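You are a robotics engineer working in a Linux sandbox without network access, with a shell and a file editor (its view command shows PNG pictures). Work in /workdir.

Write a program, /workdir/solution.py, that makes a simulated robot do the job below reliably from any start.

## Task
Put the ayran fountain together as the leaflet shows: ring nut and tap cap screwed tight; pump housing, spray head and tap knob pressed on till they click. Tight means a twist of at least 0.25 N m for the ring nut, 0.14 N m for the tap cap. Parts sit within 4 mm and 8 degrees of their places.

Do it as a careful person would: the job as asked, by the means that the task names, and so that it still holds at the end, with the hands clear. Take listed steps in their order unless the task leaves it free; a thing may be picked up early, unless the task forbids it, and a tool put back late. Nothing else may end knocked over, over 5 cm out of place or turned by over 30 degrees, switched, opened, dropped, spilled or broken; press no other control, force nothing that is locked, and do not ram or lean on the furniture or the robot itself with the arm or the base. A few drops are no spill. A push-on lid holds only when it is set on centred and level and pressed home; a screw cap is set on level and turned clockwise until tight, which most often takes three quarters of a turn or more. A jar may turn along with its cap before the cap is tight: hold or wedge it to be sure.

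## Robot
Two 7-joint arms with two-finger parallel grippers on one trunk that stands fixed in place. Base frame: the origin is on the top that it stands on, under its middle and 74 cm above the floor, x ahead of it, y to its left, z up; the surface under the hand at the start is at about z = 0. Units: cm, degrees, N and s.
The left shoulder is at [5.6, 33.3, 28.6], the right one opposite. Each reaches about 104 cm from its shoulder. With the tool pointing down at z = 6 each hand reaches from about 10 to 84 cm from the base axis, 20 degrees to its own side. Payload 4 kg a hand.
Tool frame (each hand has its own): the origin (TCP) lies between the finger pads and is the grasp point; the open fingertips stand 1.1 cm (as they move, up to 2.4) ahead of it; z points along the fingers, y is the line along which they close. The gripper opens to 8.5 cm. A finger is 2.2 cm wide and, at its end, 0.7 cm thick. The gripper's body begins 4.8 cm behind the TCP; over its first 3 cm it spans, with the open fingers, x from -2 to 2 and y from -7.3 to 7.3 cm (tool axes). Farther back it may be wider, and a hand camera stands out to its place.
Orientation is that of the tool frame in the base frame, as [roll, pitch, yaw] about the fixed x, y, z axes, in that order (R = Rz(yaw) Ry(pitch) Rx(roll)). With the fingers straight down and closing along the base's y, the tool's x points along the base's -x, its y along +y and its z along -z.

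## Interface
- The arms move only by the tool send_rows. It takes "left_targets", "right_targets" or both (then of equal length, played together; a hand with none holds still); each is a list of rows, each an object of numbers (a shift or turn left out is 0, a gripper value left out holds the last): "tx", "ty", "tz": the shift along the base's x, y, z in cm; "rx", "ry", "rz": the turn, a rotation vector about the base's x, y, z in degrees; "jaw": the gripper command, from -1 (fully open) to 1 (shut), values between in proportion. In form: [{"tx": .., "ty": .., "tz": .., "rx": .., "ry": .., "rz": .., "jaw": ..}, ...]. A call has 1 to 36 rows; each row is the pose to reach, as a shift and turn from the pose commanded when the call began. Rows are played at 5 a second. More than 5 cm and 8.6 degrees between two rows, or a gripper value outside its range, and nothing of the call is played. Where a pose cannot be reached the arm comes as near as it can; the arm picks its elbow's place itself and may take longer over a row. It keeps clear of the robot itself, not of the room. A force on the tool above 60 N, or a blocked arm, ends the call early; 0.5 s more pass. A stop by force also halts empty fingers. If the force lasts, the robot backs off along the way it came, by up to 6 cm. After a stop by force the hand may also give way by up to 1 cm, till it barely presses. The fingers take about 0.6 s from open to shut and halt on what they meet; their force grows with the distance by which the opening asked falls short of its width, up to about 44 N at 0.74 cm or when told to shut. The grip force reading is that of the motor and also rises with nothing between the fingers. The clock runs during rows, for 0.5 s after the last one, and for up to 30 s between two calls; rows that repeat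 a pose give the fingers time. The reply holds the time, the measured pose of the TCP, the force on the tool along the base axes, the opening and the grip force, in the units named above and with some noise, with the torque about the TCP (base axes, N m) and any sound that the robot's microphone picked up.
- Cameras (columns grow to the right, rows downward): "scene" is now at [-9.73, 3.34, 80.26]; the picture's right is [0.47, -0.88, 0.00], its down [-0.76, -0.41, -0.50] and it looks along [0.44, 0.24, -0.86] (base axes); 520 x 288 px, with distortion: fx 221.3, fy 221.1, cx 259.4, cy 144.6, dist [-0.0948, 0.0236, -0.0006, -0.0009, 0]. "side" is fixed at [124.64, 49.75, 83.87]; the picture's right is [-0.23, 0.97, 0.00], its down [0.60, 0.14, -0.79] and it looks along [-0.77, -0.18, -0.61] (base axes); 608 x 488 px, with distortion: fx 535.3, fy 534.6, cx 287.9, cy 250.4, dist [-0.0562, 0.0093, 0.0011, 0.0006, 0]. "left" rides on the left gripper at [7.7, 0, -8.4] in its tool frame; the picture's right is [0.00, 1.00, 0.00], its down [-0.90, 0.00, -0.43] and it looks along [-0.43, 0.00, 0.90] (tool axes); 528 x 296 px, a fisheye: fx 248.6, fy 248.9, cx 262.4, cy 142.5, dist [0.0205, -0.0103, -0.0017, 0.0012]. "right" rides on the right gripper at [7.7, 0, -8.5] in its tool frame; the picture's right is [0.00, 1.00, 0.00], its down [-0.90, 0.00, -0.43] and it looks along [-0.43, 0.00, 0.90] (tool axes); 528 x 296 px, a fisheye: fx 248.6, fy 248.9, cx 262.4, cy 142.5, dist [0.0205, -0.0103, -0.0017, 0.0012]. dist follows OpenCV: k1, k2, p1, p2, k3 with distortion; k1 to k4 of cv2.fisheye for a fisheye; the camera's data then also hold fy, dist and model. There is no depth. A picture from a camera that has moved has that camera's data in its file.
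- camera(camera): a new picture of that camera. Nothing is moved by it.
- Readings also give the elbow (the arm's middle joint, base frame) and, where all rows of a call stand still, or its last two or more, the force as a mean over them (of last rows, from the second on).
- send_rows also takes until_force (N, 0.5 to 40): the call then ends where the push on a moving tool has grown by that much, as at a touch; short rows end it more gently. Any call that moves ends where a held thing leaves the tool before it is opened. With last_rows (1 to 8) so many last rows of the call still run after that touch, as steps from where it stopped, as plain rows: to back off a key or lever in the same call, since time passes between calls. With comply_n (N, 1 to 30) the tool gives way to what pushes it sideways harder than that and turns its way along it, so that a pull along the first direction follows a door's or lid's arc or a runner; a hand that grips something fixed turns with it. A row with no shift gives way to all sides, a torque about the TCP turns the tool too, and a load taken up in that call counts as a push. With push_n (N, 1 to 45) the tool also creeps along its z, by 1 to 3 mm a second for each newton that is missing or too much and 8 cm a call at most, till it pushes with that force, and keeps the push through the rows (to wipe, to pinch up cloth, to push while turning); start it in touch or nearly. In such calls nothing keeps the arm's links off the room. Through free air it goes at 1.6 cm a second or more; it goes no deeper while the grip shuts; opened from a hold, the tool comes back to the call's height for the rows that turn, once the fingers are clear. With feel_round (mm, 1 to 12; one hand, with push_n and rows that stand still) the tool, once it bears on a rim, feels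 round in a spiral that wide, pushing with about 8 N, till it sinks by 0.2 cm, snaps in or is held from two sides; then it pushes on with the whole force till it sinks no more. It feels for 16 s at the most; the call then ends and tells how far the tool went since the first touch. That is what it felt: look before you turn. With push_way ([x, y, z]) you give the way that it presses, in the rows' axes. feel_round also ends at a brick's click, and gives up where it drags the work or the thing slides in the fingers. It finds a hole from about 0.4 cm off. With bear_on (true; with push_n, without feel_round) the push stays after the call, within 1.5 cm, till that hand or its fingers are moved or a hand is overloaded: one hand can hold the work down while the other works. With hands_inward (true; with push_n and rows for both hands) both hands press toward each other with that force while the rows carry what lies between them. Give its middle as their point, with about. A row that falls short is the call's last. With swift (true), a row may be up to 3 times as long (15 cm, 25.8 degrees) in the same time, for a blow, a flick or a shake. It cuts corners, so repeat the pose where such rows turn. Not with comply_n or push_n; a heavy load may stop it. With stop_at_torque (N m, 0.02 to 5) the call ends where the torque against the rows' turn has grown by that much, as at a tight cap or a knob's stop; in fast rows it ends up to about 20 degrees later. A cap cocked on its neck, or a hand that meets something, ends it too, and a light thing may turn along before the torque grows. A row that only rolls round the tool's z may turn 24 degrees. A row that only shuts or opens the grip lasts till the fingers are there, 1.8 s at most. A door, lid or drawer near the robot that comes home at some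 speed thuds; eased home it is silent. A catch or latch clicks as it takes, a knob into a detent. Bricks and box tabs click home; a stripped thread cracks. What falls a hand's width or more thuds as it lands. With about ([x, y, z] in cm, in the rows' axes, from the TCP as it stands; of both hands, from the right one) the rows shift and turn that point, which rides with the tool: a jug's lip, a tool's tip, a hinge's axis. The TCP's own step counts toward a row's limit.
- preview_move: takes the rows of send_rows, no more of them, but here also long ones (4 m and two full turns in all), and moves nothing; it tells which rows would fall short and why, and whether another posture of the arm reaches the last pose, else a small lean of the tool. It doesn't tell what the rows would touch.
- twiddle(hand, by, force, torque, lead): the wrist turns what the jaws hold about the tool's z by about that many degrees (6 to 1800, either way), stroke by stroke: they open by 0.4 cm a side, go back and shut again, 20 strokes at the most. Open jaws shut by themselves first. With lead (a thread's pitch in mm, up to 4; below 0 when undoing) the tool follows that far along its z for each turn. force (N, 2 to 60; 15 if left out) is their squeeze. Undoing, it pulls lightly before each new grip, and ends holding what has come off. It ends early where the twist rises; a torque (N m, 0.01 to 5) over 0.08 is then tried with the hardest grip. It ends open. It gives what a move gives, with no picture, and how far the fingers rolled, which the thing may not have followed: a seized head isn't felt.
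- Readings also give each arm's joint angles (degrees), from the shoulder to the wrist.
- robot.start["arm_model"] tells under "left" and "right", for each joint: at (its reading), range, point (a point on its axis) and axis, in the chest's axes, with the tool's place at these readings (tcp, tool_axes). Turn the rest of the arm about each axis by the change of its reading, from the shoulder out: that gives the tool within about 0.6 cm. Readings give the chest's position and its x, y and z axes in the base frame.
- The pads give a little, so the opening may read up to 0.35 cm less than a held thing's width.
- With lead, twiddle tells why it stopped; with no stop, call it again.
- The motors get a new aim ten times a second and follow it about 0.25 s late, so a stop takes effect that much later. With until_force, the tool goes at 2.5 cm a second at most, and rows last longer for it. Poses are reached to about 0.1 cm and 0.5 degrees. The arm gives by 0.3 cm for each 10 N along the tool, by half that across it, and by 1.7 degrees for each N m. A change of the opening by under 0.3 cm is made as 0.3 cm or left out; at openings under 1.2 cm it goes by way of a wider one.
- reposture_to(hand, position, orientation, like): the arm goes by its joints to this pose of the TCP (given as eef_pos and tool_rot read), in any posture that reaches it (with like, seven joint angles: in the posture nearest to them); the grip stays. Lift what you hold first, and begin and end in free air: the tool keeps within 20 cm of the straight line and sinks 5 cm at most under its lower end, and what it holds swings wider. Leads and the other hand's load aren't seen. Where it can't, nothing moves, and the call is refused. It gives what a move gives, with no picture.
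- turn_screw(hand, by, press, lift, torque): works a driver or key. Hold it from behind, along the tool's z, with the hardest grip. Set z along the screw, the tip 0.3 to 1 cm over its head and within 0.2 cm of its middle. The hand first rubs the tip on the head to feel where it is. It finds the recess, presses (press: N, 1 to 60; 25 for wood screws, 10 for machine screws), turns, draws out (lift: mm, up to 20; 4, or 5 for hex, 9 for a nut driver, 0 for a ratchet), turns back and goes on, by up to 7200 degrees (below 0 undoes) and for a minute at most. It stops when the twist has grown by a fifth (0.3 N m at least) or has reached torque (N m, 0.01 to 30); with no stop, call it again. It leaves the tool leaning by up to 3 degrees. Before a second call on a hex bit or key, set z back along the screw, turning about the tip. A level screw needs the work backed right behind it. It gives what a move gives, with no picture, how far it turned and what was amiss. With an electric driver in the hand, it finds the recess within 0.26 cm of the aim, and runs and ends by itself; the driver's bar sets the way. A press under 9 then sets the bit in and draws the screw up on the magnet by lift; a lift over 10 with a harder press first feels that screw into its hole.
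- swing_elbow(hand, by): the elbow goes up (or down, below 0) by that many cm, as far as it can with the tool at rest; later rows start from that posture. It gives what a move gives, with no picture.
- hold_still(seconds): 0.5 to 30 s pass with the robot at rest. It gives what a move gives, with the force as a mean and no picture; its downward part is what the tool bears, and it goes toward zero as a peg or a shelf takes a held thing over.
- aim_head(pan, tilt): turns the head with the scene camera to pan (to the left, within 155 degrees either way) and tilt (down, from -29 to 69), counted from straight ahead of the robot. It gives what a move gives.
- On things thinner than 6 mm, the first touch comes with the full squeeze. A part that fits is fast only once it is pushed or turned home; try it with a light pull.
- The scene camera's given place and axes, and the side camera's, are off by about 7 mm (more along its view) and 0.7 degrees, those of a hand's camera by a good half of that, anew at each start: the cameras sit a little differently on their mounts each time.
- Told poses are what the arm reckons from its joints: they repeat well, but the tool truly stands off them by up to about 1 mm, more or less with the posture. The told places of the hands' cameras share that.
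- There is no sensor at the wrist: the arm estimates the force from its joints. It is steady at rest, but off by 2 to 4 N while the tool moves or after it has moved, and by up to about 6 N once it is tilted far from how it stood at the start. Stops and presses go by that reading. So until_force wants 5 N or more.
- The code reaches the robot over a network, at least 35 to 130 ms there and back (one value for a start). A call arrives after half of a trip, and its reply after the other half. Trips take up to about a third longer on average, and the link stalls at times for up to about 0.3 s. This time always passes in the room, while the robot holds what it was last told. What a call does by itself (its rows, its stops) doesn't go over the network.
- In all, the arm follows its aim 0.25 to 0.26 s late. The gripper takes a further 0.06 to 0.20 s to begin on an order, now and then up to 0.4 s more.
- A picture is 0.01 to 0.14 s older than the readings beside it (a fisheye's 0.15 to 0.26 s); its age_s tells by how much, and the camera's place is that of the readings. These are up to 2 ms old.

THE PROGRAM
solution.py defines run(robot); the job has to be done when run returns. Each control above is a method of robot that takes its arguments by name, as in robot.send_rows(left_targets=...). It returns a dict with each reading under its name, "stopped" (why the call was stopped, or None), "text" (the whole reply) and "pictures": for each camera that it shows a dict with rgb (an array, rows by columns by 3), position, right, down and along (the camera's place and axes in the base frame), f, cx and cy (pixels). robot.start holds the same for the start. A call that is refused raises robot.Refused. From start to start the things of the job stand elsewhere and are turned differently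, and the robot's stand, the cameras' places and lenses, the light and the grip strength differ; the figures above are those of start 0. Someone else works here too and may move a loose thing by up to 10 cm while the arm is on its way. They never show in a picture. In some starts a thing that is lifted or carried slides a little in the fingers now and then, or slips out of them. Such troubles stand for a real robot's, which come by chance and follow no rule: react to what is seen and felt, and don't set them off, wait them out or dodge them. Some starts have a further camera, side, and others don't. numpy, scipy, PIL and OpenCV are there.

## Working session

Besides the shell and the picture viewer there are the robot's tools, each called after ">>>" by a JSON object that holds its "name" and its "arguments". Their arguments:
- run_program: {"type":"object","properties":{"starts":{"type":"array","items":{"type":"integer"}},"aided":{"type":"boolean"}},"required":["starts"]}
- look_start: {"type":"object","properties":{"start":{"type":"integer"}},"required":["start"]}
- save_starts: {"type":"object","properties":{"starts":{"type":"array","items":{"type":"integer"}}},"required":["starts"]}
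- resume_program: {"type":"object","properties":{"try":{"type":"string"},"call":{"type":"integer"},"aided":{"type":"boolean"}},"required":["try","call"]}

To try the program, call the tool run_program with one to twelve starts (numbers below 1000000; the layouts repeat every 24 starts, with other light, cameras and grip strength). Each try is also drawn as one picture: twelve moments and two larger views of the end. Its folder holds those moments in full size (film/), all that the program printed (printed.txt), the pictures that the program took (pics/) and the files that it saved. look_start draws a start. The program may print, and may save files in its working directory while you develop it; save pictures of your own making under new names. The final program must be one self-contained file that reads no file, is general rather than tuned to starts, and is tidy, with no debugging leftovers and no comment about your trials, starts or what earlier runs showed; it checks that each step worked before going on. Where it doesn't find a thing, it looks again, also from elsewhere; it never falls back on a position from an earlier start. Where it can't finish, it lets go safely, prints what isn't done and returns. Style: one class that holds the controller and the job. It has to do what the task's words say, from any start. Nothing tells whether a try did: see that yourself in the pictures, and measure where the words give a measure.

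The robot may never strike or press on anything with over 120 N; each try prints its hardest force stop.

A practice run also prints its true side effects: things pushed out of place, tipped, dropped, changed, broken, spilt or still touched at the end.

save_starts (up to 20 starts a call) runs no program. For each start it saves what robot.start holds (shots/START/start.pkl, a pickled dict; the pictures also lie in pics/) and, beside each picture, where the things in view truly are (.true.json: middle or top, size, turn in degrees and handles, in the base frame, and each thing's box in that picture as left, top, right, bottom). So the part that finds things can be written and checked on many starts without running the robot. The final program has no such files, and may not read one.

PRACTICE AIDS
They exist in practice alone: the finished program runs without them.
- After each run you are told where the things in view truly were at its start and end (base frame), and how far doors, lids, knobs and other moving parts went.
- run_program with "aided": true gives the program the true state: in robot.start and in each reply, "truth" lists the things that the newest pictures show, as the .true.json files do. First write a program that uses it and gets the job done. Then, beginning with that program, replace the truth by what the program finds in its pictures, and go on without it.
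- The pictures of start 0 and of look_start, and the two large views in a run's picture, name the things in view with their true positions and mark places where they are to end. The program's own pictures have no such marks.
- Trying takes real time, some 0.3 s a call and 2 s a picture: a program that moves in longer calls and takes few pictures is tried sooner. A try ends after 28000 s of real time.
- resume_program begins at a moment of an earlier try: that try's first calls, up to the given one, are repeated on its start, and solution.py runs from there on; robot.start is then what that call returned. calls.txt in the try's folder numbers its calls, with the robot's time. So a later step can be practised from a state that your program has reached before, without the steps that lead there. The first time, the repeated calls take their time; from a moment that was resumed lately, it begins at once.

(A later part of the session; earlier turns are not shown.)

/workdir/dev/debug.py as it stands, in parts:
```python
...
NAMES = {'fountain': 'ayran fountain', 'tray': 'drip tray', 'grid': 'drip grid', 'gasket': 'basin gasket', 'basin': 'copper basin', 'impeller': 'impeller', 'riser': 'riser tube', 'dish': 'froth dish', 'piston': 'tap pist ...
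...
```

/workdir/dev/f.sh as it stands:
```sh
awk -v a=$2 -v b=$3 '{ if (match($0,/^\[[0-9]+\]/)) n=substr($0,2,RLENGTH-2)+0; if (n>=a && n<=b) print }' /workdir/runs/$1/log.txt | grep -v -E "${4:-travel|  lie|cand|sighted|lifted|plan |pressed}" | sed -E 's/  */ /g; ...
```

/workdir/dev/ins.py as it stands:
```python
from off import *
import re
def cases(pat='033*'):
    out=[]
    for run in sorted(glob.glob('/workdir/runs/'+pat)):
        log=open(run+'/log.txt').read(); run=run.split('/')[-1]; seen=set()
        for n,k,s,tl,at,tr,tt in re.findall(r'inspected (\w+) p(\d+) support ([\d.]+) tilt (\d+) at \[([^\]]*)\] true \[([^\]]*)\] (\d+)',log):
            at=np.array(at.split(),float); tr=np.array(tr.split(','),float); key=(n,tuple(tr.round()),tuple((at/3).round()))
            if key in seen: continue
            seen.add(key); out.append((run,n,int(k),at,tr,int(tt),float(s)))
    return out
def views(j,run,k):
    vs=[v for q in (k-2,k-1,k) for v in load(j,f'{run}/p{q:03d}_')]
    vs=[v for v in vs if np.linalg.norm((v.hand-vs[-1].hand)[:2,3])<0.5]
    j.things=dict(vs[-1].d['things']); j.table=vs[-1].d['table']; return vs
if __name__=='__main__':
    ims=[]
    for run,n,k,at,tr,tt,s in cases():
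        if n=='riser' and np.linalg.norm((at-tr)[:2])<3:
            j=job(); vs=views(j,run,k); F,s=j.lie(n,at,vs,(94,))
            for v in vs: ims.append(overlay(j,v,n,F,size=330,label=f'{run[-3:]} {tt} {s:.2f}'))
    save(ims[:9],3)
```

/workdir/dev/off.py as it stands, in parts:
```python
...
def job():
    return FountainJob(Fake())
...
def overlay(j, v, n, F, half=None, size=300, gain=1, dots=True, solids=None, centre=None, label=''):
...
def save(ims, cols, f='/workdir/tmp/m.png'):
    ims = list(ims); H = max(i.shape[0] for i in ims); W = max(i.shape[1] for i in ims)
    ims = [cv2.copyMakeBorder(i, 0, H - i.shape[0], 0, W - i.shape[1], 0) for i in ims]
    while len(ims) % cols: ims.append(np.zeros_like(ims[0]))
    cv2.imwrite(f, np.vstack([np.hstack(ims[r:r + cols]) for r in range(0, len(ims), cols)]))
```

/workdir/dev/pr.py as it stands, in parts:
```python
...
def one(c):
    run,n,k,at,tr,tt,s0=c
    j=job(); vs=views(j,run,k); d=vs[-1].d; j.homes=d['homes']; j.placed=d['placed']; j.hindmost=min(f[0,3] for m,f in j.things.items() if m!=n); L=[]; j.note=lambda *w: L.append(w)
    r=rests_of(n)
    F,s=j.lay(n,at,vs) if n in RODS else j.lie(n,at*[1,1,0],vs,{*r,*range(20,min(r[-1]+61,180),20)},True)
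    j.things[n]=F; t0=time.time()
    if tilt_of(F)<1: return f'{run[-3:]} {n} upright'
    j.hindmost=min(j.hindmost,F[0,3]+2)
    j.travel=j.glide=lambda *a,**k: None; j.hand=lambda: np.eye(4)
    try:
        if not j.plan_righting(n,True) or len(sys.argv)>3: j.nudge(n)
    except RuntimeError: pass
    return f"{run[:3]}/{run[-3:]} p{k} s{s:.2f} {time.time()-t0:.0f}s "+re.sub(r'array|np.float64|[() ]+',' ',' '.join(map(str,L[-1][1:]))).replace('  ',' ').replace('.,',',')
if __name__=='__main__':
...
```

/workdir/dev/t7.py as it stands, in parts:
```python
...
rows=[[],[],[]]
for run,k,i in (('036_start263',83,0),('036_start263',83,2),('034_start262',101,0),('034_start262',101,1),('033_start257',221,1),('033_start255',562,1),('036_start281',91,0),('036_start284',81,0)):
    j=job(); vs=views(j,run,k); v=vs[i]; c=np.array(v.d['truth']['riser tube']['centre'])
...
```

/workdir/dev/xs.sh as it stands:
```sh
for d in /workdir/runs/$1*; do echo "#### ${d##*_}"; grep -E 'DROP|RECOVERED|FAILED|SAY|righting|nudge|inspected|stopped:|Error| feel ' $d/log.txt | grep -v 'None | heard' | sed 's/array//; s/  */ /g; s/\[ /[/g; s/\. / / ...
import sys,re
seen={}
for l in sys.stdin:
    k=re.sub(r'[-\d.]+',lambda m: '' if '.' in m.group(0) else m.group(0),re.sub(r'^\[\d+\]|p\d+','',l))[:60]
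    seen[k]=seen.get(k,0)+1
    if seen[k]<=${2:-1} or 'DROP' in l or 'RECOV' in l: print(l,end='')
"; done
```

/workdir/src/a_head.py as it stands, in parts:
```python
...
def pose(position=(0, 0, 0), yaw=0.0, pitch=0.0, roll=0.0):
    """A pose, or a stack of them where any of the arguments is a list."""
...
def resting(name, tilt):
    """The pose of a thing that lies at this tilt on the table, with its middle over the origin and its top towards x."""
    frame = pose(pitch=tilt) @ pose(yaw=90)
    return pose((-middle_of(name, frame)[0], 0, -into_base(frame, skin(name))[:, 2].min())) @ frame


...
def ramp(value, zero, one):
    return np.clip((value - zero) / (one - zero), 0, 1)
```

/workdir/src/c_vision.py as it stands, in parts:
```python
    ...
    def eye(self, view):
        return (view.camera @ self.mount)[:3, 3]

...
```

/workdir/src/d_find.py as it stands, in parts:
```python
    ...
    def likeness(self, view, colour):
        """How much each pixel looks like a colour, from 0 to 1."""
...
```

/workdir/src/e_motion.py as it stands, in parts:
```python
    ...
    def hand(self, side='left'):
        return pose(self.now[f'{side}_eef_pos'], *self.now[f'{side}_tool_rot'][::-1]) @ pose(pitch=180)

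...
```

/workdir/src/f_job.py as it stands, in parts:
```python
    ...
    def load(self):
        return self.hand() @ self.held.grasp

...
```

>>> {"name": "run_program", "arguments": {"starts": [289,290,291,292], "aided": true}}

```text
start 289: the program ran to its end; ended at 771 s after 322 calls; force stops 0; side effects: none; picture: runs/038_start289/film.png
truly, at the start (base frame, cm): ayran fountain middle [28.7, 25.4, 9.4], turned 90.0 degrees; drip tray middle [48.4, 44.6, 1.1], turned 89.0 degrees; drip grid middle [47.8, 57.4, 1.0], turned 105.0 degrees; basin gasket middle [39.2, 41.4, 0.4], turned 81.0 degrees; copper basin middle [32.4, -4.7, 3.0], turned 111.0 degrees; impeller middle [34.4, 63.4, 0.9], turned 90.0 degrees; riser tube middle [31.4, 45.5, 5.8], turned 99.0 degrees; froth dish middle [23.8, 60.9, 1.7], turned 83.0 degrees; tap piston middle [30.5, 51.1, 4.6], turned 99.0 degrees; ring nut middle [39.5, 54.9, 0.8], turned 89.0 degrees; pump housing middle [40.2, 71.7, 2.6], turned 84.0 degrees; spray head middle [31.9, 74.3, 1.4], turned 127.0 degrees; tap cap middle [48.9, 69.9, 0.8], turned 86.0 degrees; tap knob middle [50.1, 78.9, 1.2], turned 110.0 degrees; drying block middle [31.0, 48.3, 1.4], turned 99.0 degrees
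truly, at the end (base frame, cm): ayran fountain middle [28.6, 25.4, 9.4], turned 90.0 degrees; drip tray middle [39.0, 25.3, 2.3], turned 90.0 degrees; drip grid middle [39.0, 25.3, 3.6], turned 91.0 degrees; basin gasket middle [24.2, 25.4, 13.9], turned 67.0 degrees; copper basin middle [26.9, 25.4, 17.3], turned 90.0 degrees; impeller middle [24.1, 25.5, 17.8], turned 17.0 degrees; riser tube middle [36.3, 45.4, 2.6], turned 96.0 degrees; froth dish middle [23.8, 60.9, 1.7], turned 83.0 degrees; tap piston middle [30.5, 51.0, 4.6], turned 99.0 degrees; ring nut middle [24.1, 25.4, 15.5], turned 22.0 degrees; pump housing middle [24.1, 25.4, 18.9], turned 1.0 degrees; spray head middle [31.9, 74.3, 1.4], turned 127.0 degrees; tap cap middle [48.9, 69.9, 0.8], turned 86.0 degrees; tap knob middle [50.1, 78.9, 1.2], turned 110.0 degrees; drying block middle [30.9, 48.3, 1.4], turned 99.0 degrees; leaflet middle [2.4, 62.1, 13.3], turned 89.0 degrees

start 290: the program ran to its end; ended at 2266 s after 967 calls; force stops 0; side effects: none; picture: runs/038_start290/film.png
truly, at the start (base frame, cm): ayran fountain middle [31.5, 24.7, 9.4], turned 85.0 degrees; drip tray middle [49.1, 46.3, 1.1], turned 93.0 degrees; drip grid middle [50.1, 57.6, 1.0], turned 78.0 degrees; basin gasket middle [37.1, 42.3, 0.4], turned 110.0 degrees; copper basin middle [33.1, -2.5, 3.0], turned 81.0 degrees; impeller middle [41.6, 64.7, 0.9], turned 83.0 degrees; riser tube middle [24.6, 43.5, 5.8], turned 64.0 degrees; froth dish middle [28.3, 62.7, 1.7], turned 96.0 degrees; tap piston middle [27.1, 48.6, 4.6], turned 64.0 degrees; ring nut middle [39.2, 55.1, 0.8], turned 115.0 degrees; pump housing middle [37.9, 71.9, 2.6], turned 94.0 degrees; spray head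 middle [27.4, 76.5, 1.4], turned 67.0 degrees; tap cap middle [50.7, 66.5, 0.8], turned 89.0 degrees; tap knob middle [46.8, 75.4, 1.2], turned 125.0 degrees; drying block middle [25.9, 46.1, 1.4], turned 64.0 degrees
truly, at the end (base frame, cm): ayran fountain middle [31.5, 24.7, 9.4], turned 85.0 degrees; drip tray middle [41.7, 23.8, 2.3], turned 85.0 degrees; drip grid middle [41.7, 23.8, 3.6], turned 85.0 degrees; basin gasket middle [27.1, 25.1, 13.9], turned 20.0 degrees; copper basin middle [29.7, 24.9, 17.3], turned 85.0 degrees; impeller middle [27.1, 25.0, 17.8], turned -15.0 degrees; riser tube middle [41.8, 64.9, 1.2], turned 91.0 degrees; froth dish middle [28.3, 62.7, 1.7], turned 96.0 degrees; tap piston middle [27.2, 48.5, 4.6], turned 65.0 degrees; ring nut middle [27.0, 25.1, 15.5], turned 45.0 degrees; pump housing middle [27.0, 25.1, 18.9], turned 21.0 degrees; spray head middle [27.4, 76.5, 1.4], turned 67.0 degrees; tap cap middle [50.7, 66.5, 0.8], turned 89.0 degrees; tap knob middle [46.8, 75.4, 1.2], turned 125.0 degrees; leaflet middle [4.8, 68.1, 13.3], turned 88.0 degrees; drying block middle [26.0, 46.0, 1.4], turned 65.0 degrees

start 291: the program ran to its end; ended at 3349 s after 1481 calls; force stops 0; side effects: none; picture: runs/038_start291/film.png
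truly, at the start (base frame, cm): ayran fountain middle [34.4, 27.6, 9.4], turned 88.0 degrees; drip tray middle [50.4, 46.4, 1.1], turned 80.0 degrees; drip grid middle [48.4, 60.0, 1.0], turned 120.0 degrees; basin gasket middle [40.7, 43.1, 0.4], turned 100.0 degrees; copper basin middle [32.1, -4.7, 3.0], turned 99.0 degrees; impeller middle [39.8, 60.6, 0.9], turned 102.0 degrees; riser tube middle [29.7, 44.7, 5.8], turned 106.0 degrees; froth dish middle [25.4, 62.9, 1.7], turned 86.0 degrees; tap piston middle [28.2, 50.1, 4.6], turned 106.0 degrees; ring nut middle [38.8, 53.1, 0.8], turned 93.0 degrees; pump housing middle [35.2, 71.8, 2.6], turned 94.0 degrees; spray head middle [25.4, 76.2, 1.4], turned 123.0 degrees; tap cap middle [50.5, 70.3, 0.8], turned 81.0 degrees; tap knob middle [43.8, 68.0, 1.2], turned 97.0 degrees; drying block middle [29.0, 47.4, 1.4], turned 106.0 degrees
truly, at the end (base frame, cm): ayran fountain middle [34.3, 27.5, 9.4], turned 88.0 degrees; drip tray middle [44.7, 27.2, 2.3], turned 88.0 degrees; drip grid middle [44.7, 27.2, 3.6], turned 88.0 degrees; basin gasket middle [29.9, 27.7, 13.9], turned 65.0 degrees; copper basin middle [32.5, 27.6, 17.3], turned 88.0 degrees; impeller middle [29.9, 27.7, 17.8], turned 49.0 degrees; riser tube middle [47.0, 64.3, 1.2], turned -118.0 degrees; froth dish middle [25.4, 62.9, 1.7], turned 86.0 degrees; tap piston middle [28.1, 50.2, 4.6], turned 69.0 degrees; ring nut middle [29.8, 27.7, 15.5], turned 23.0 degrees; pump housing middle [29.8, 27.7, 18.9], turned 19.0 degrees; spray head middle [25.4, 76.2, 1.4], turned 123.0 degrees; tap cap middle [50.5, 70.3, 0.8], turned 81.0 degrees; tap knob middle [44.1, 68.5, 1.2], turned 99.0 degrees; leaflet middle [2.5, 61.1, 13.3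], turned 88.0 degrees; drying block middle [29.0, 47.5, 1.4], turned 109.0 degrees

start 292: the program ran to its end; ended at 1324 s after 563 calls; force stops 0; side effects: none; picture: runs/038_start292/film.png
truly, at the start (base frame, cm): ayran fountain middle [37.7, 25.5, 9.4], turned 94.0 degrees; drip tray middle [48.2, 43.5, 1.1], turned 105.0 degrees; drip grid middle [49.9, 58.0, 1.0], turned 108.0 degrees; basin gasket middle [38.0, 46.7, 0.4], turned 110.0 degrees; copper basin middle [34.0, -5.5, 3.0], turned 64.0 degrees; impeller middle [39.1, 65.1, 0.9], turned 70.0 degrees; riser tube middle [25.0, 41.8, 5.8], turned 78.0 degrees; froth dish middle [28.3, 61.5, 1.7], turned 107.0 degrees; tap piston middle [26.2, 47.2, 4.6], turned 78.0 degrees; ring nut middle [39.7, 55.4, 0.8], turned 89.0 degrees; pump housing middle [40.5, 73.3, 2.6], turned 87.0 degrees; spray head middle [27.6, 76.2, 1.4], turned 77.0 degrees; tap cap middle [46.9, 68.0, 0.8], turned 78.0 degrees; tap knob middle [33.9, 81.2, 1.2], turned 120.0 degrees; leaflet middle [3.2, 63.2, 13.3], turned 81.0 degrees; drying block middle [25.6, 44.5, 1.4], turned 78.0 degrees
truly, at the end (base frame, cm): ayran fountain middle [37.7, 25.5, 9.4], turned 94.0 degrees; drip tray middle [47.9, 26.3, 2.3], turned 94.0 degrees; drip grid middle [47.9, 26.2, 3.6], turned 95.0 degrees; basin gasket middle [33.2, 25.2, 13.9], turned 65.0 degrees; copper basin middle [35.8, 25.4, 17.3], turned 94.0 degrees; impeller middle [33.2, 25.1, 17.8], turned 2.0 degrees; riser tube middle [40.8, 74.0, 1.2], turned -67.0 degrees; froth dish middle [28.3, 61.5, 1.7], turned 107.0 degrees; tap piston middle [26.2, 47.3, 4.6], turned 78.0 degrees; ring nut middle [33.2, 25.1, 15.5], turned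 40.0 degrees; pump housing middle [33.2, 25.1, 18.9], turned 32.0 degrees; spray head middle [27.6, 76.2, 1.4], turned 77.0 degrees; tap cap middle [47.0, 67.9, 0.8], turned 78.0 degrees; tap knob middle [33.9, 81.2, 1.2], turned 120.0 degrees; leaflet middle [3.1, 63.2, 13.3], turned 81.0 degrees; drying block middle [25.6, 44.6, 1.4], turned 78.0 degrees
```

```bash
cd /workdir; dev/xs.sh 038 | sed 's/np.float64//g; s/array//g; s/(\[/[/g; s/\])/]/g' | grep -v "insp.* tilt 0 .*\] 0$" | grep -v "twiddle stopped\|as much as was asked" | head -150
```

```text
#### start289
[209] feel impeller 18.540002999803303
RECOVERED riser ([31.4, 45.5, 8.5], 10.0, 0)
DROP riser 10 ([36.4, 45.5, -1 ], 6.0, 111)
[276] insp riser p80 s0.85 tilt 112 at [36.54 45.46 0 ] true [36.4, 45.5, 2.6] 111
[276] righting riser 112 cost 3.0 least 0.4 (0, 5.8, -10, [2.1], [38., 46., 3., -28., 42., -39.], [33., 45., 7., -210., -66., 0.])
[278] SAY riser: row 1 steps farther than a row can; nothing moved
[296] insp riser p85 s0.86 tilt 111 at [36.52 45.44 0 ] true [36.4, 45.5, 2.6] 111
[296] righting riser 111 cost 2.9 least 0.3 (0, 5.8, -10, [1.7], [38., 46., 3., -28., 41., -38.], [33., 45., 7., -210., -66., 0.])
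FAILED riser ([40.1, 47 , 5 ], 5.0, 111)
FAILED fit riser ([36.3, 45.4, -1 ], 6.0, 111)
[320] SAY the left hand did not get where it was sent
#### start290
RECOVERED riser ([25.7, 44.8, 8.2], -26.0, 0)
DROP riser 11 ([17.6, 47.9, -0.6], -113.0, 94)
[285] insp riser p81 s0.32 tilt 180 at [24.84 43.47 0 ] true [17.6, 47.9, 1.2] 94
[300] insp riser p87 s0.71 tilt 94 at [17.18 47.86 0 ] true [17.6, 47.9, 1.2] 94
[300] righting riser 94 cost 8.1 least 8.0 (94, 1.5, -10, [0.5], [21., 50., 3., -149., -10., -0.], [39., 59., 3., -90., -10., 0.])
[337] righting riser 94 cost 6.4 least 0.5 (94, 7.0, 5, [0.1], [39., 54., 3., -89., 5., -0.], [39., 53., 3., -90., 5., 0.])
[417] righting riser 94 cost 50 least 0.3 None
[417] nudge riser 0.1 [36.2 57.3 1.1 623.6 -19.6 -5 334.1]
[447] nudge riser 0.2 [46.1 55.2 0.7 -106.1 -6.2 -23.5 204.9]
[504] SAY riser: it would not stay upright
[679] SAY riser: the riser is nowhere to be seen
FAILED riser ([41.8, 64.9, -0.7], 1.0, 94)
[780] insp riser p228 s0.35 tilt 94 at [14.19 77 0 ] true [41.8, 64.9, 1.2] 94
[865] insp riser p256 s0.36 tilt 94 at [42.9 65 0 ] true [41.8, 64.9, 1.2] 94
[921] insp riser p273 s0.39 tilt 0 at [42.82 26.37 0 ] true [41.8, 64.9, 1.2] 94
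FAILED fit riser ([41.8, 64.9, -0.7], 1.0, 94)
#### start291
RECOVERED riser ([30.1, 46.3, 8.2], 16.0, 0)
DROP riser 8 ([42.8, 52.8, -0.7], 27.0, 94)
[276] insp riser p80 s0.32 tilt 180 at [29.67 44.7 0 ] true [42.8, 52.8, 1.2] 94
[289] insp riser p83 s0.73 tilt 94 at [42.74 52.79 0 ] true [42.8, 52.8, 1.2] 94
[289] righting riser 94 cost 6.4 least 0.4 (94, 9.4, 5, [0.], [46., 55., 3., -153., 5., 0.], [42., 55., 3., -150., 5., 0.])
[400] righting riser 94 cost 50 least 0.2 None
[400] nudge riser 0.3 [35.1 54.7 1.2 218.5 -12.8 -19.3 344.8]
[427] nudge riser 0.1 [36.6 51.6 0.9 246.1 -1.4 6 356.7]
[455] nudge riser 0.1 [38.1 49.2 1 478.9 -27.1 0.8 365.1]
[485] SAY riser: it would not stay upright
[660] righting riser 94 cost 7.6 least 0.3 (0, 9.4, -10, [6.3], [55., 44., 3., -31., 37., -0.], [30., 47., 11., -90., -57., -0.])
RECOVERED riser ([30 , 46.4, 8.3], 78.0, 1)
DROP riser 14 ([20.7, 47.6, -0.9], 58.0, 94)
[736] righting riser 94 cost 9.3 least 9.2 (94, 5.8, -20, [1.4], [20., 47., 3., -114., -20., -0.], [39., 53., 3., -30., -20., 0.])
[777] insp riser p220 s0.41 tilt 0 at [45.99 24.13 0 ] true [38.7, 53.2, 1.2] 94
[821] righting riser 94 cost 50 least 0 None
[821] nudge riser 2.1 [10.9 41.6 2.3 337 29.1 -37.1 377.2]
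[911] SAY riser: the riser is nowhere to be seen
[1195] righting riser 94 cost 33.2 least 0.1 (0, 9.4, 0, [2.], [44., 53., 3., -180., -47., 0.], [30., 47., 11., -270., 47., -0.])
RECOVERED riser ([30.6, 46.4, 8.2], -214.0, 0)
DROP riser 10 ([47 , 64.3, -0.6], -208.0, 94)
FAILED fit riser ([47 , 64.3, -0.6], -208.0, 94)
#### start292
[67] feel tray 2.0799999999999956
[68] send_rows stopped: stopped in row 2 (left hand): it sank and bears again, or is held from two sides; the commanded pose is now the measured one |
RECOVERED riser ([25.3, 43.5, 8.3], -12.0, 0)
DROP riser 13 ([21.7, 35.2, -0.5], -220.0, 106)
[303] insp riser p81 s0.48 tilt 94 at [21.4 34.73 0 ] true [21.7, 35.2, 2.2] 106
[310] insp riser p84 s0.68 tilt 106 at [21.46 35.04 0 ] true [21.7, 35.2, 2.2] 106
[310] righting riser 106 cost 14.1 least 13.9 (94, 5.8, -30, [5.8], [21., 35., 4., -137., -23., 16.], [40., 55., 3., -240., -36., 0.])
[322] send_rows stopped: stopped in row 4 (left hand): the held thing left the tool; the commanded pose is now the measured one | heard None
[322] SAY riser: it slipped out of the fingers
[337] insp riser p91 s0.33 tilt 180 at [24.99 41.86 0 ] true [39.2, 55.7, 1.2] 94
[350] insp riser p94 s0.77 tilt 94 at [38.96 55.79 0 ] true [39.2, 55.7, 1.2] 94
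[350] righting riser 94 cost 3.5 least 0.3 (0, 9.4, -10, [2.3], [37., 60., 3., -244., 37., -0.], [25., 44., 11., -90., -57., -0.])
[360] send_rows stopped: stopped in row 5 (left hand): the held thing left the tool; the commanded pose is now the measured one | heard None
FAILED riser ([19.9, 78.9, -0.7], 58.0, 94)
[385] righting riser 94 cost 6.8 least 6.8 (94, 1.5, 0, [0.], [22., 82., 3., -106., 0., -15.], [40., 77., 3., -90., 0., 0.])
[397] send_rows stopped: stopped in row 16 (left hand): the held thing left the tool; the commanded pose is now the measured one | heard None
[426] righting riser 94 cost 6.6 least 1.5 (94, 5.8, 5, [0.], [48., 74., 3., -109., 5., 0.], [40., 73., 3., -180., 5., 0.])
[544] insp riser p155 s0.30 tilt 180 at [25 41.87 0 ] true [40.8, 74.0, 1.2] 94
[561] SAY riser: the riser is nowhere to be seen
FAILED fit riser ([40.8, 74 , -0.7], -157.0, 94)
```

```bash
cd /workdir; dev/f.sh 038_start289 274 322 'plan |  lie|cand' | head -30; echo; dev/f.sh 038_start290 505 600 'travel|plan ' | cut -c1-110 | head -50; echo;  dev/f.sh 038_start292 426 500 'travel|plan ' | cut -c1-110 | head -40
```

```text
[276] inspected riser p80 support 0.85 tilt 112 at [36.54 45.46 0. ] true [36.4, 45.5, 2.6] 111
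[276] righting riser 112 cost 3.0 least 0.4 (0, 5.8, -10, ([2.1]), array([38., 46., 3., -28., 42., -39.]), array([33., 45., 7., -210., -66., 0.]))
[276] travel left [42.7 47.6 6.9 -28.4 42. -38.6] cost 79 gap 4.4
[278] SAY riser: row 1 steps farther than a row can; nothing moved
[280] travel left [36.5 39.5 36. -90. 0. 0. ] cost 24 gap 14.3
[284] travel left [36.5 51.5 36. -270. 0. 0. ] cost 23 gap 15.6
[289] sighted block p82 sup 0.86 shift [0.02 -0.03] err [0.04 -0.03 0. ] yaw -0.3
[289] whiteness [0. 1.6786239]
[289] found block [30.9 48.3] err [0.04 -0.03 0. ] yaw -0.3
[289] travel left [31.4 45.5 19. -90. 0. 0. ] cost 23 gap 6.1
[292] travel left [31.4 45.5 19. -180. 0. 0. ] cost 12 gap 4.2
[294] travel left [31.4 45.5 19. -270. 0. 0. ] cost 16 gap 5.1
[296] inspected riser p85 support 0.86 tilt 111 at [36.52 45.44 0. ] true [36.4, 45.5, 2.6] 111
[296] righting riser 111 cost 2.9 least 0.3 (0, 5.8, -10, ([1.7]), array([38., 46., 3., -28., 41., -38.]), array([33., 45., 7., -210., -66., 0.]))
[296] travel left [42.7 47.7 6.9 -27.7 41.4 -38.5] cost 78 gap 4.4
[303] gripped riser p86 w 1.56  belief [-5.3 0. -3.91] true [1.82 1.64 -3.97] tilt 111
[305] lifted riser p87 w 1.56  belief [-5.3 0. -3.91] true [1.78 1.65 -3.97] tilt 111
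[307] travel left [34.9 43.5 11.2 -209.6 -65.5 -0.2] cost 93 gap 2.0
[308] SAY riser: row 1 steps farther than a row can; nothing moved
FAILED riser (([40.1, 47. , 5. ]), 5.0, 111)
[308] travel left [40.4 46.7 9.1 -27.5 41.5 -38.2] cost 2 gap 4.3
[310] hover riser p88 w 1.56  belief [-5.3 0. -3.91] true [1.78 1.65 -4. ] tilt 111 to seat [4.68 -0.93 -5.51] to axis [12.3 20.1]
[312] set riser 4.53 true (([36.3, 45.4, -1. ]), 5.0, 111)
[314] ==== riser t=761.4
[314] travel left [24.1 25.4 36. -180. 0. 0. ] cost 69 gap 4.8
[315] SAY riser: row 1 steps farther than a row can; nothing moved
[317] ==== riser t=765.8
[317] travel left [24.1 25.4 36. -180. 0. 0. ] cost 67 gap 7.2
[318] SAY riser: row 1 steps farther than a row can; nothing moved
FAILED fit riser (([36.3, 45.4, -1. ]), 6.0, 111)

[516] sighted block p146 sup 0.90 shift [-0. -0.01] err [0.04 0.04 0. ] yaw 0.4
[516] whiteness [0.02363255 1.9953868 ]
[516] found block [26. 46.] err [0.04 0.04 0. ] yaw 0.4
[523] lie [(180, 8.0, 0.28, -19), (180, 5.8, 0.13, -29), (0, 5.8, 0.12, -76), (0, 8.0, 0.09, -107)]
[523] lie [(94, -25, 0.048, 0.02), (94, 156, 0.06, 0.01)]
[523] inspected riser p149 support 0.28 tilt 180 at [24.8 43.48 0. ] true [43.8, 52.2, 1.2] 94
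[523] lie [(94, 147, 0.701, 0.07), (94, -33, 0.72, 0.17)]
[523] cand riser [44. 52.8] 0.5 0.87
[532] lie [(180, 5.3, 0.16, -56), (0, 5.3, 0.12, -152)]
[532] lie [(94, 148, 0.677, 0.06), (94, -34, 0.737, 0.21)]
[532] inspected riser p152 support 0.89 tilt 94 at [43.72 52.17 0. ] true [43.8, 52.2, 1.2] 94
[532] righting riser 94 cost 6.5 least 4.4 (94, 8.2, 5, ([0.]), array([42., 50., 3., -124., 5., 0.]), array([3
[539] gripped riser p153 w 1.55  belief [-8.16 0.08 -1.88] true [-2.89 0.06 -3.71] tilt 94
[541] lifted riser p154 w 1.55  belief [-8.16 0.08 -1.88] true [-2.84 0.07 -3.73] tilt 94
[545] hover riser p155 w 1.55  belief [-8.16 0.08 -1.88] true [-2.89 0. -3.71] tilt 94 to seat [-5.07 0.02 -2.
[547] set riser 1.56 true (([41.8, 64.9, -0.7]), 1.0, 94)
[556] sighted block p157 sup 0.90 shift [0. 0.06] err [0.04 0.09 0. ] yaw -0.0
[556] whiteness [0.00418691 0.9955096 ]
[556] found block [26. 46.1] err [0.04 0.09 0. ] yaw -0.0
[563] lie [(180, 7.9, 0.29, -19), (180, 5.8, 0.12, -32), (0, 5.8, 0.1, -81), (0, 7.9, 0.1, -107)]
[563] lie [(94, -26, 0.052, 0.01), (94, 154, 0.058, 0.01)]
[563] inspected riser p160 support 0.29 tilt 180 at [24.81 43.48 0. ] true [41.8, 64.9, 1.2] 94
[563] lie [(94, -2, 0.452, 0.11), (94, -176, 0.361, 0.12)]
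[563] cand riser [13.6 72.4] 0.27 0.36
[563] lie [(94, -180, 0.435, 0.12), (94, -5, 0.435, 0.14)]
[563] cand riser [13.2 48.4] 0.27 0.52
[563] lie [(94, 180, 0.435, 0.12), (94, -5, 0.435, 0.14)]
[563] cand riser [13.2 52. ] 0.25 0.52
[563] lie [(61, 141, 0.228, 0.25), (116, -39, 0.281, 0.19)]
[563] cand riser [25.6 46.8] 0.24 0.28
[563] lie [(94, 52, 0.352, 0.22), (94, -126, 0.333, 0.23)]
[563] cand riser [13.2 88.4] 0.23 0.4
[563] lie [(94, -180, 0.392, 0.07), (94, -5, 0.399, 0.06)]
[563] cand riser [14. 62.4] 0.23 0.24
[563] lie [(90, 177, -0.047, 0.21), (90, -7, -0.318, 0.0)]
[563] cand riser [42.8 23.2] 0.2 0.0
[563] lie [(94, -4, 0.326, 0.14), (94, -178, 0.334, 0.2)]
[563] cand riser [10.4 61.2] 0.2 0.4
[563] lie [(117, 40, 0.287, 0.2), (63, -139, 0.153, 0.28)]
[563] cand riser [42.4 21.2] 0.19 0.18
[563] cand riser [28.4 31.2] 0.19 0.0
[572] lie [(180, 5.2, 0.42, 2), (0, 5.2, 0.32, -18)]
[572] lie [(94, 180, 0.424, 0.1), (94, -2, 0.414, 0.11)]
[572] inspected riser p163 support 0.42 tilt 180 at [11.69 52.26 0. ] true [41.8, 64.9, 1.2] 94
[579] lie [(180, 5.2, 0.39, -1), (0, 5.2, 0.3, -21)]
[579] lie [(94, 179, 0.424, 0.1), (94, -2, 0.415, 0.1)]
[579] inspected riser p166 support 0.39 tilt 180 at [11.68 52.24 0. ] true [41.8, 64.9, 1.2] 94

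[426] lie [(180, 5.3, 0.12, -61), (0, 5.2, 0.12, -127)]
[426] lie [(94, -19, 0.708, 0.2), (86, 162, 0.688, 0.06)]
[426] inspected riser p114 support 0.85 tilt 94 at [47.83 74.53 0. ] true [48.1, 74.7, 1.2] 94
[426] righting riser 94 cost 6.6 least 1.5 (94, 5.8, 5, ([0.]), array([48., 74., 3., -109., 5., 0.]), array([4
[432] gripped riser p115 w 1.6  belief [-5.66 0.03 -1.62] true [-0.45 0.12 -3.66] tilt 94
[434] lifted riser p116 w 1.56  belief [-5.66 0.03 -1.62] true [-0.45 0.09 -3.64] tilt 94
[438] hover riser p117 w 1.56  belief [-5.66 0.03 -1.62] true [-0.52 -0.03 -3.63] tilt 94 to seat [-4.99 0.07 
[440] set riser 1.57 true (([40.8, 73.3, -0.9]), -12.0, 94)
[449] sighted block p119 sup 0.90 shift [0.08 0.04] err [-0.02 0.02 -0. ] yaw -0.0
[449] whiteness [0. 0.6774609]
[449] found block [25.6 44.6] err [-0.02 0.02 -0. ] yaw -0.0
[458] lie [(180, 8.0, 0.32, -12), (180, 5.8, 0.15, -27), (0, 5.8, 0.1, -77), (0, 8.0, 0.09, -102)]
[458] lie [(94, -14, 0.051, 0.07), (94, 168, 0.038, 0.05)]
[458] inspected riser p122 support 0.32 tilt 180 at [24.99 41.86 0. ] true [40.8, 74.0, 1.2] 94
[458] lie [(94, 177, 0.422, 0.15), (94, -7, 0.442, 0.22)]
[458] cand riser [14.4 81.2] 0.28 0.53
[458] cand riser [22.8 42.4] 0.21 0.0
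[458] lie [(94, -8, 0.452, 0.14), (94, 176, 0.443, 0.11)]
[458] cand riser [12.4 66.4] 0.21 0.54
[458] lie [(130, -20, 0.617, 0.19), (57, 157, 0.619, 0.14)]
[458] cand riser [21.6 33.2] 0.2 0.74
[458] cand riser [24.8 45.2] 0.19 0.0
[458] lie [(91, -175, -0.006, 0.11), (90, 2, -0.186, 0.01)]
[458] cand riser [49.6 25.2] 0.18 0.0
[458] cand riser [33.6 30.8] 0.18 0.0
[458] lie [(94, 176, 0.441, 0.17), (94, -8, 0.479, 0.13)]
[458] cand riser [13.2 70.4] 0.17 0.53
[458] lie [(94, -90, 0.23, 0.08), (94, 90, 0.224, 0.04)]
[458] cand riser [43.2 74.4] 0.16 0.16
[466] lie [(180, 5.3, 0.32, -10), (0, 5.2, 0.31, -22)]
[466] lie [(94, -10, 0.377, 0.17), (94, 174, 0.386, 0.13)]
[466] inspected riser p125 support 0.45 tilt 94 at [14.59 77.4 0. ] true [40.8, 74.0, 1.2] 94
[474] lie [(180, 5.3, 0.18, -25), (0, 5.3, 0.18, -46)]
[474] lie [(94, -55, 0.065, 0.05), (94, 121, 0.06, 0.06)]
[474] inspected riser p128 support 0.18 tilt 180 at [23.67 33.75 0. ] true [40.8, 74.0, 1.2] 94
[500] sighted block p136 sup 0.87 shift [-0.01 -0.05] err [-0.03 -0.03 -0. ] yaw 0.1
[500] whiteness [0.09419589 3.1756997 ]
[500] found block [25.6 44.6] err [-0.03 -0.03 -0. ] yaw 0.1
```

```bash
cd /workdir/dev; cat > t8.py <<'E'
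from ins import *
ims=[];gs=[]
for run,ks in (('038_start290',(156,157)),('038_start292',(118,119)),('038_start290',(145,146))):
  for k in ks:
    j=job(); v=load(j,f'{run}/p{k:03d}_')[0]; j.things=dict(v.d['things']); j.table=v.d['table']; t=v.d['truth'][NAMES['riser']]
    F=pose([*t['centre'][:2],0],t['yaw']+90)@resting('riser',94)
    ims.append(overlay(j,v,'riser',F,half=55,size=220,dots=False,label=f'{run[-3:]} {k} z{v.hand[2,3]:.0f}'))
    v.rgb=np.repeat((j.likeness(v,'shiny')*255).astype(np.uint8)[...,None],3,2); gs.append(overlay(j,v,'riser',F,half=55,size=220,dots=False))
save(ims+gs,6)
E
python t8.py
```

```text
(no output)
```

View /workdir/tmp/m.png

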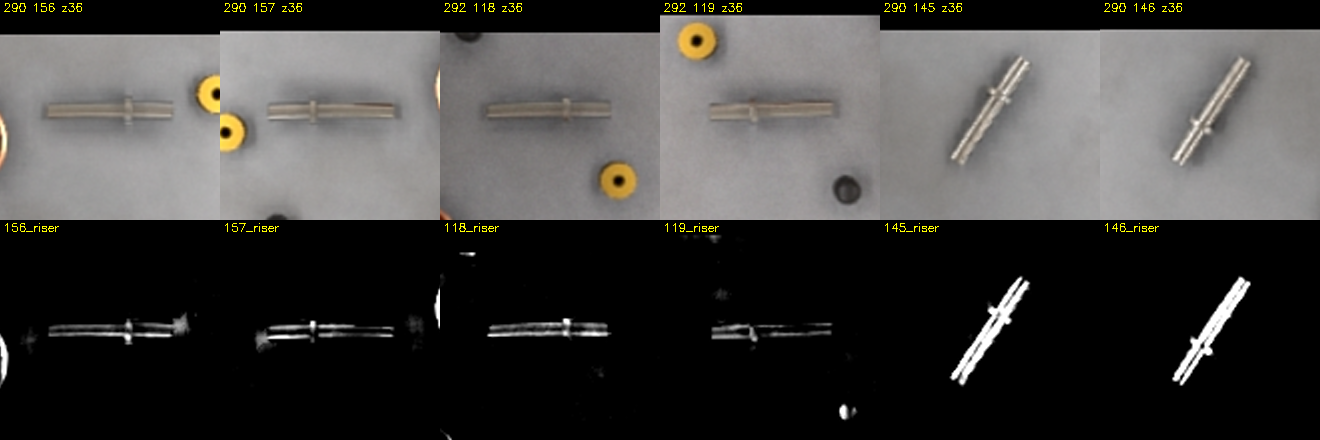

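```bash
cd /workdir/dev; cat > t8.py <<'E'
from ins import *
ims=[]
def maps(j,v):
    light=v.light-j.table; px=v.focal[0]/j.eye(v)[2]
    disc=lambda cm: cv2.getStructuringElement(cv2.MORPH_ELLIPSE,(int(cm*px)|1,)*2)
    chroma=np.hypot(light[...,0]-light[...,1],light[...,1]-light[...,2]); g=ramp(chroma,.35,.2)
    m=light.mean(2); w=cv2.GaussianBlur(light[...,0]-light[...,2],(0,0),1)
    a=cv2.morphologyEx(cv2.morphologyEx(m,cv2.MORPH_CLOSE,disc(1.0)),cv2.MORPH_TOPHAT,disc(2.8))
    b=cv2.morphologyEx(w,cv2.MORPH_TOPHAT,disc(2.8))
    c=cv2.morphologyEx(cv2.morphologyEx(m+1.0*w,cv2.MORPH_CLOSE,disc(1.0)),cv2.MORPH_TOPHAT,disc(2.8))
    return [g*ramp(a,0.04,.2),g*ramp(b,0.03,.15),g*ramp(c,0.06,.25)]
C=(('038_start290',156),('038_start292',118),('038_start292',119),('038_start290',256),('037_start287',263),('037_start287',264),('036_start281',99),('038_start291',83))
rows=[[],[],[],[]]
for run,k in C:
    j=job(); v=load(j,f'{run}/p{k:03d}_')[0]; j.things=dict(v.d['things']); j.table=v.d['table']; t=v.d['truth'][NAMES['riser']]
    F=pose([*t['centre'][:2],0],t['yaw']+90)@resting('riser',94); h=10*v.focal[0]/j.eye(v)[2]
    rows[0].append(overlay(j,v,'riser',F,half=h,size=170,dots=False,label=f'{run[-3:]} {k} z{v.hand[2,3]:.0f}'))
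    for r,M in zip(rows[1:],maps(j,v)):
        v.rgb=np.repeat((M*255).astype(np.uint8)[...,None],3,2); r.append(overlay(j,v,'riser',F,half=h,size=170,dots=False,label=' '))
save(sum(rows,[]),8)
E
python t8.py
```

```text
(no output)
```

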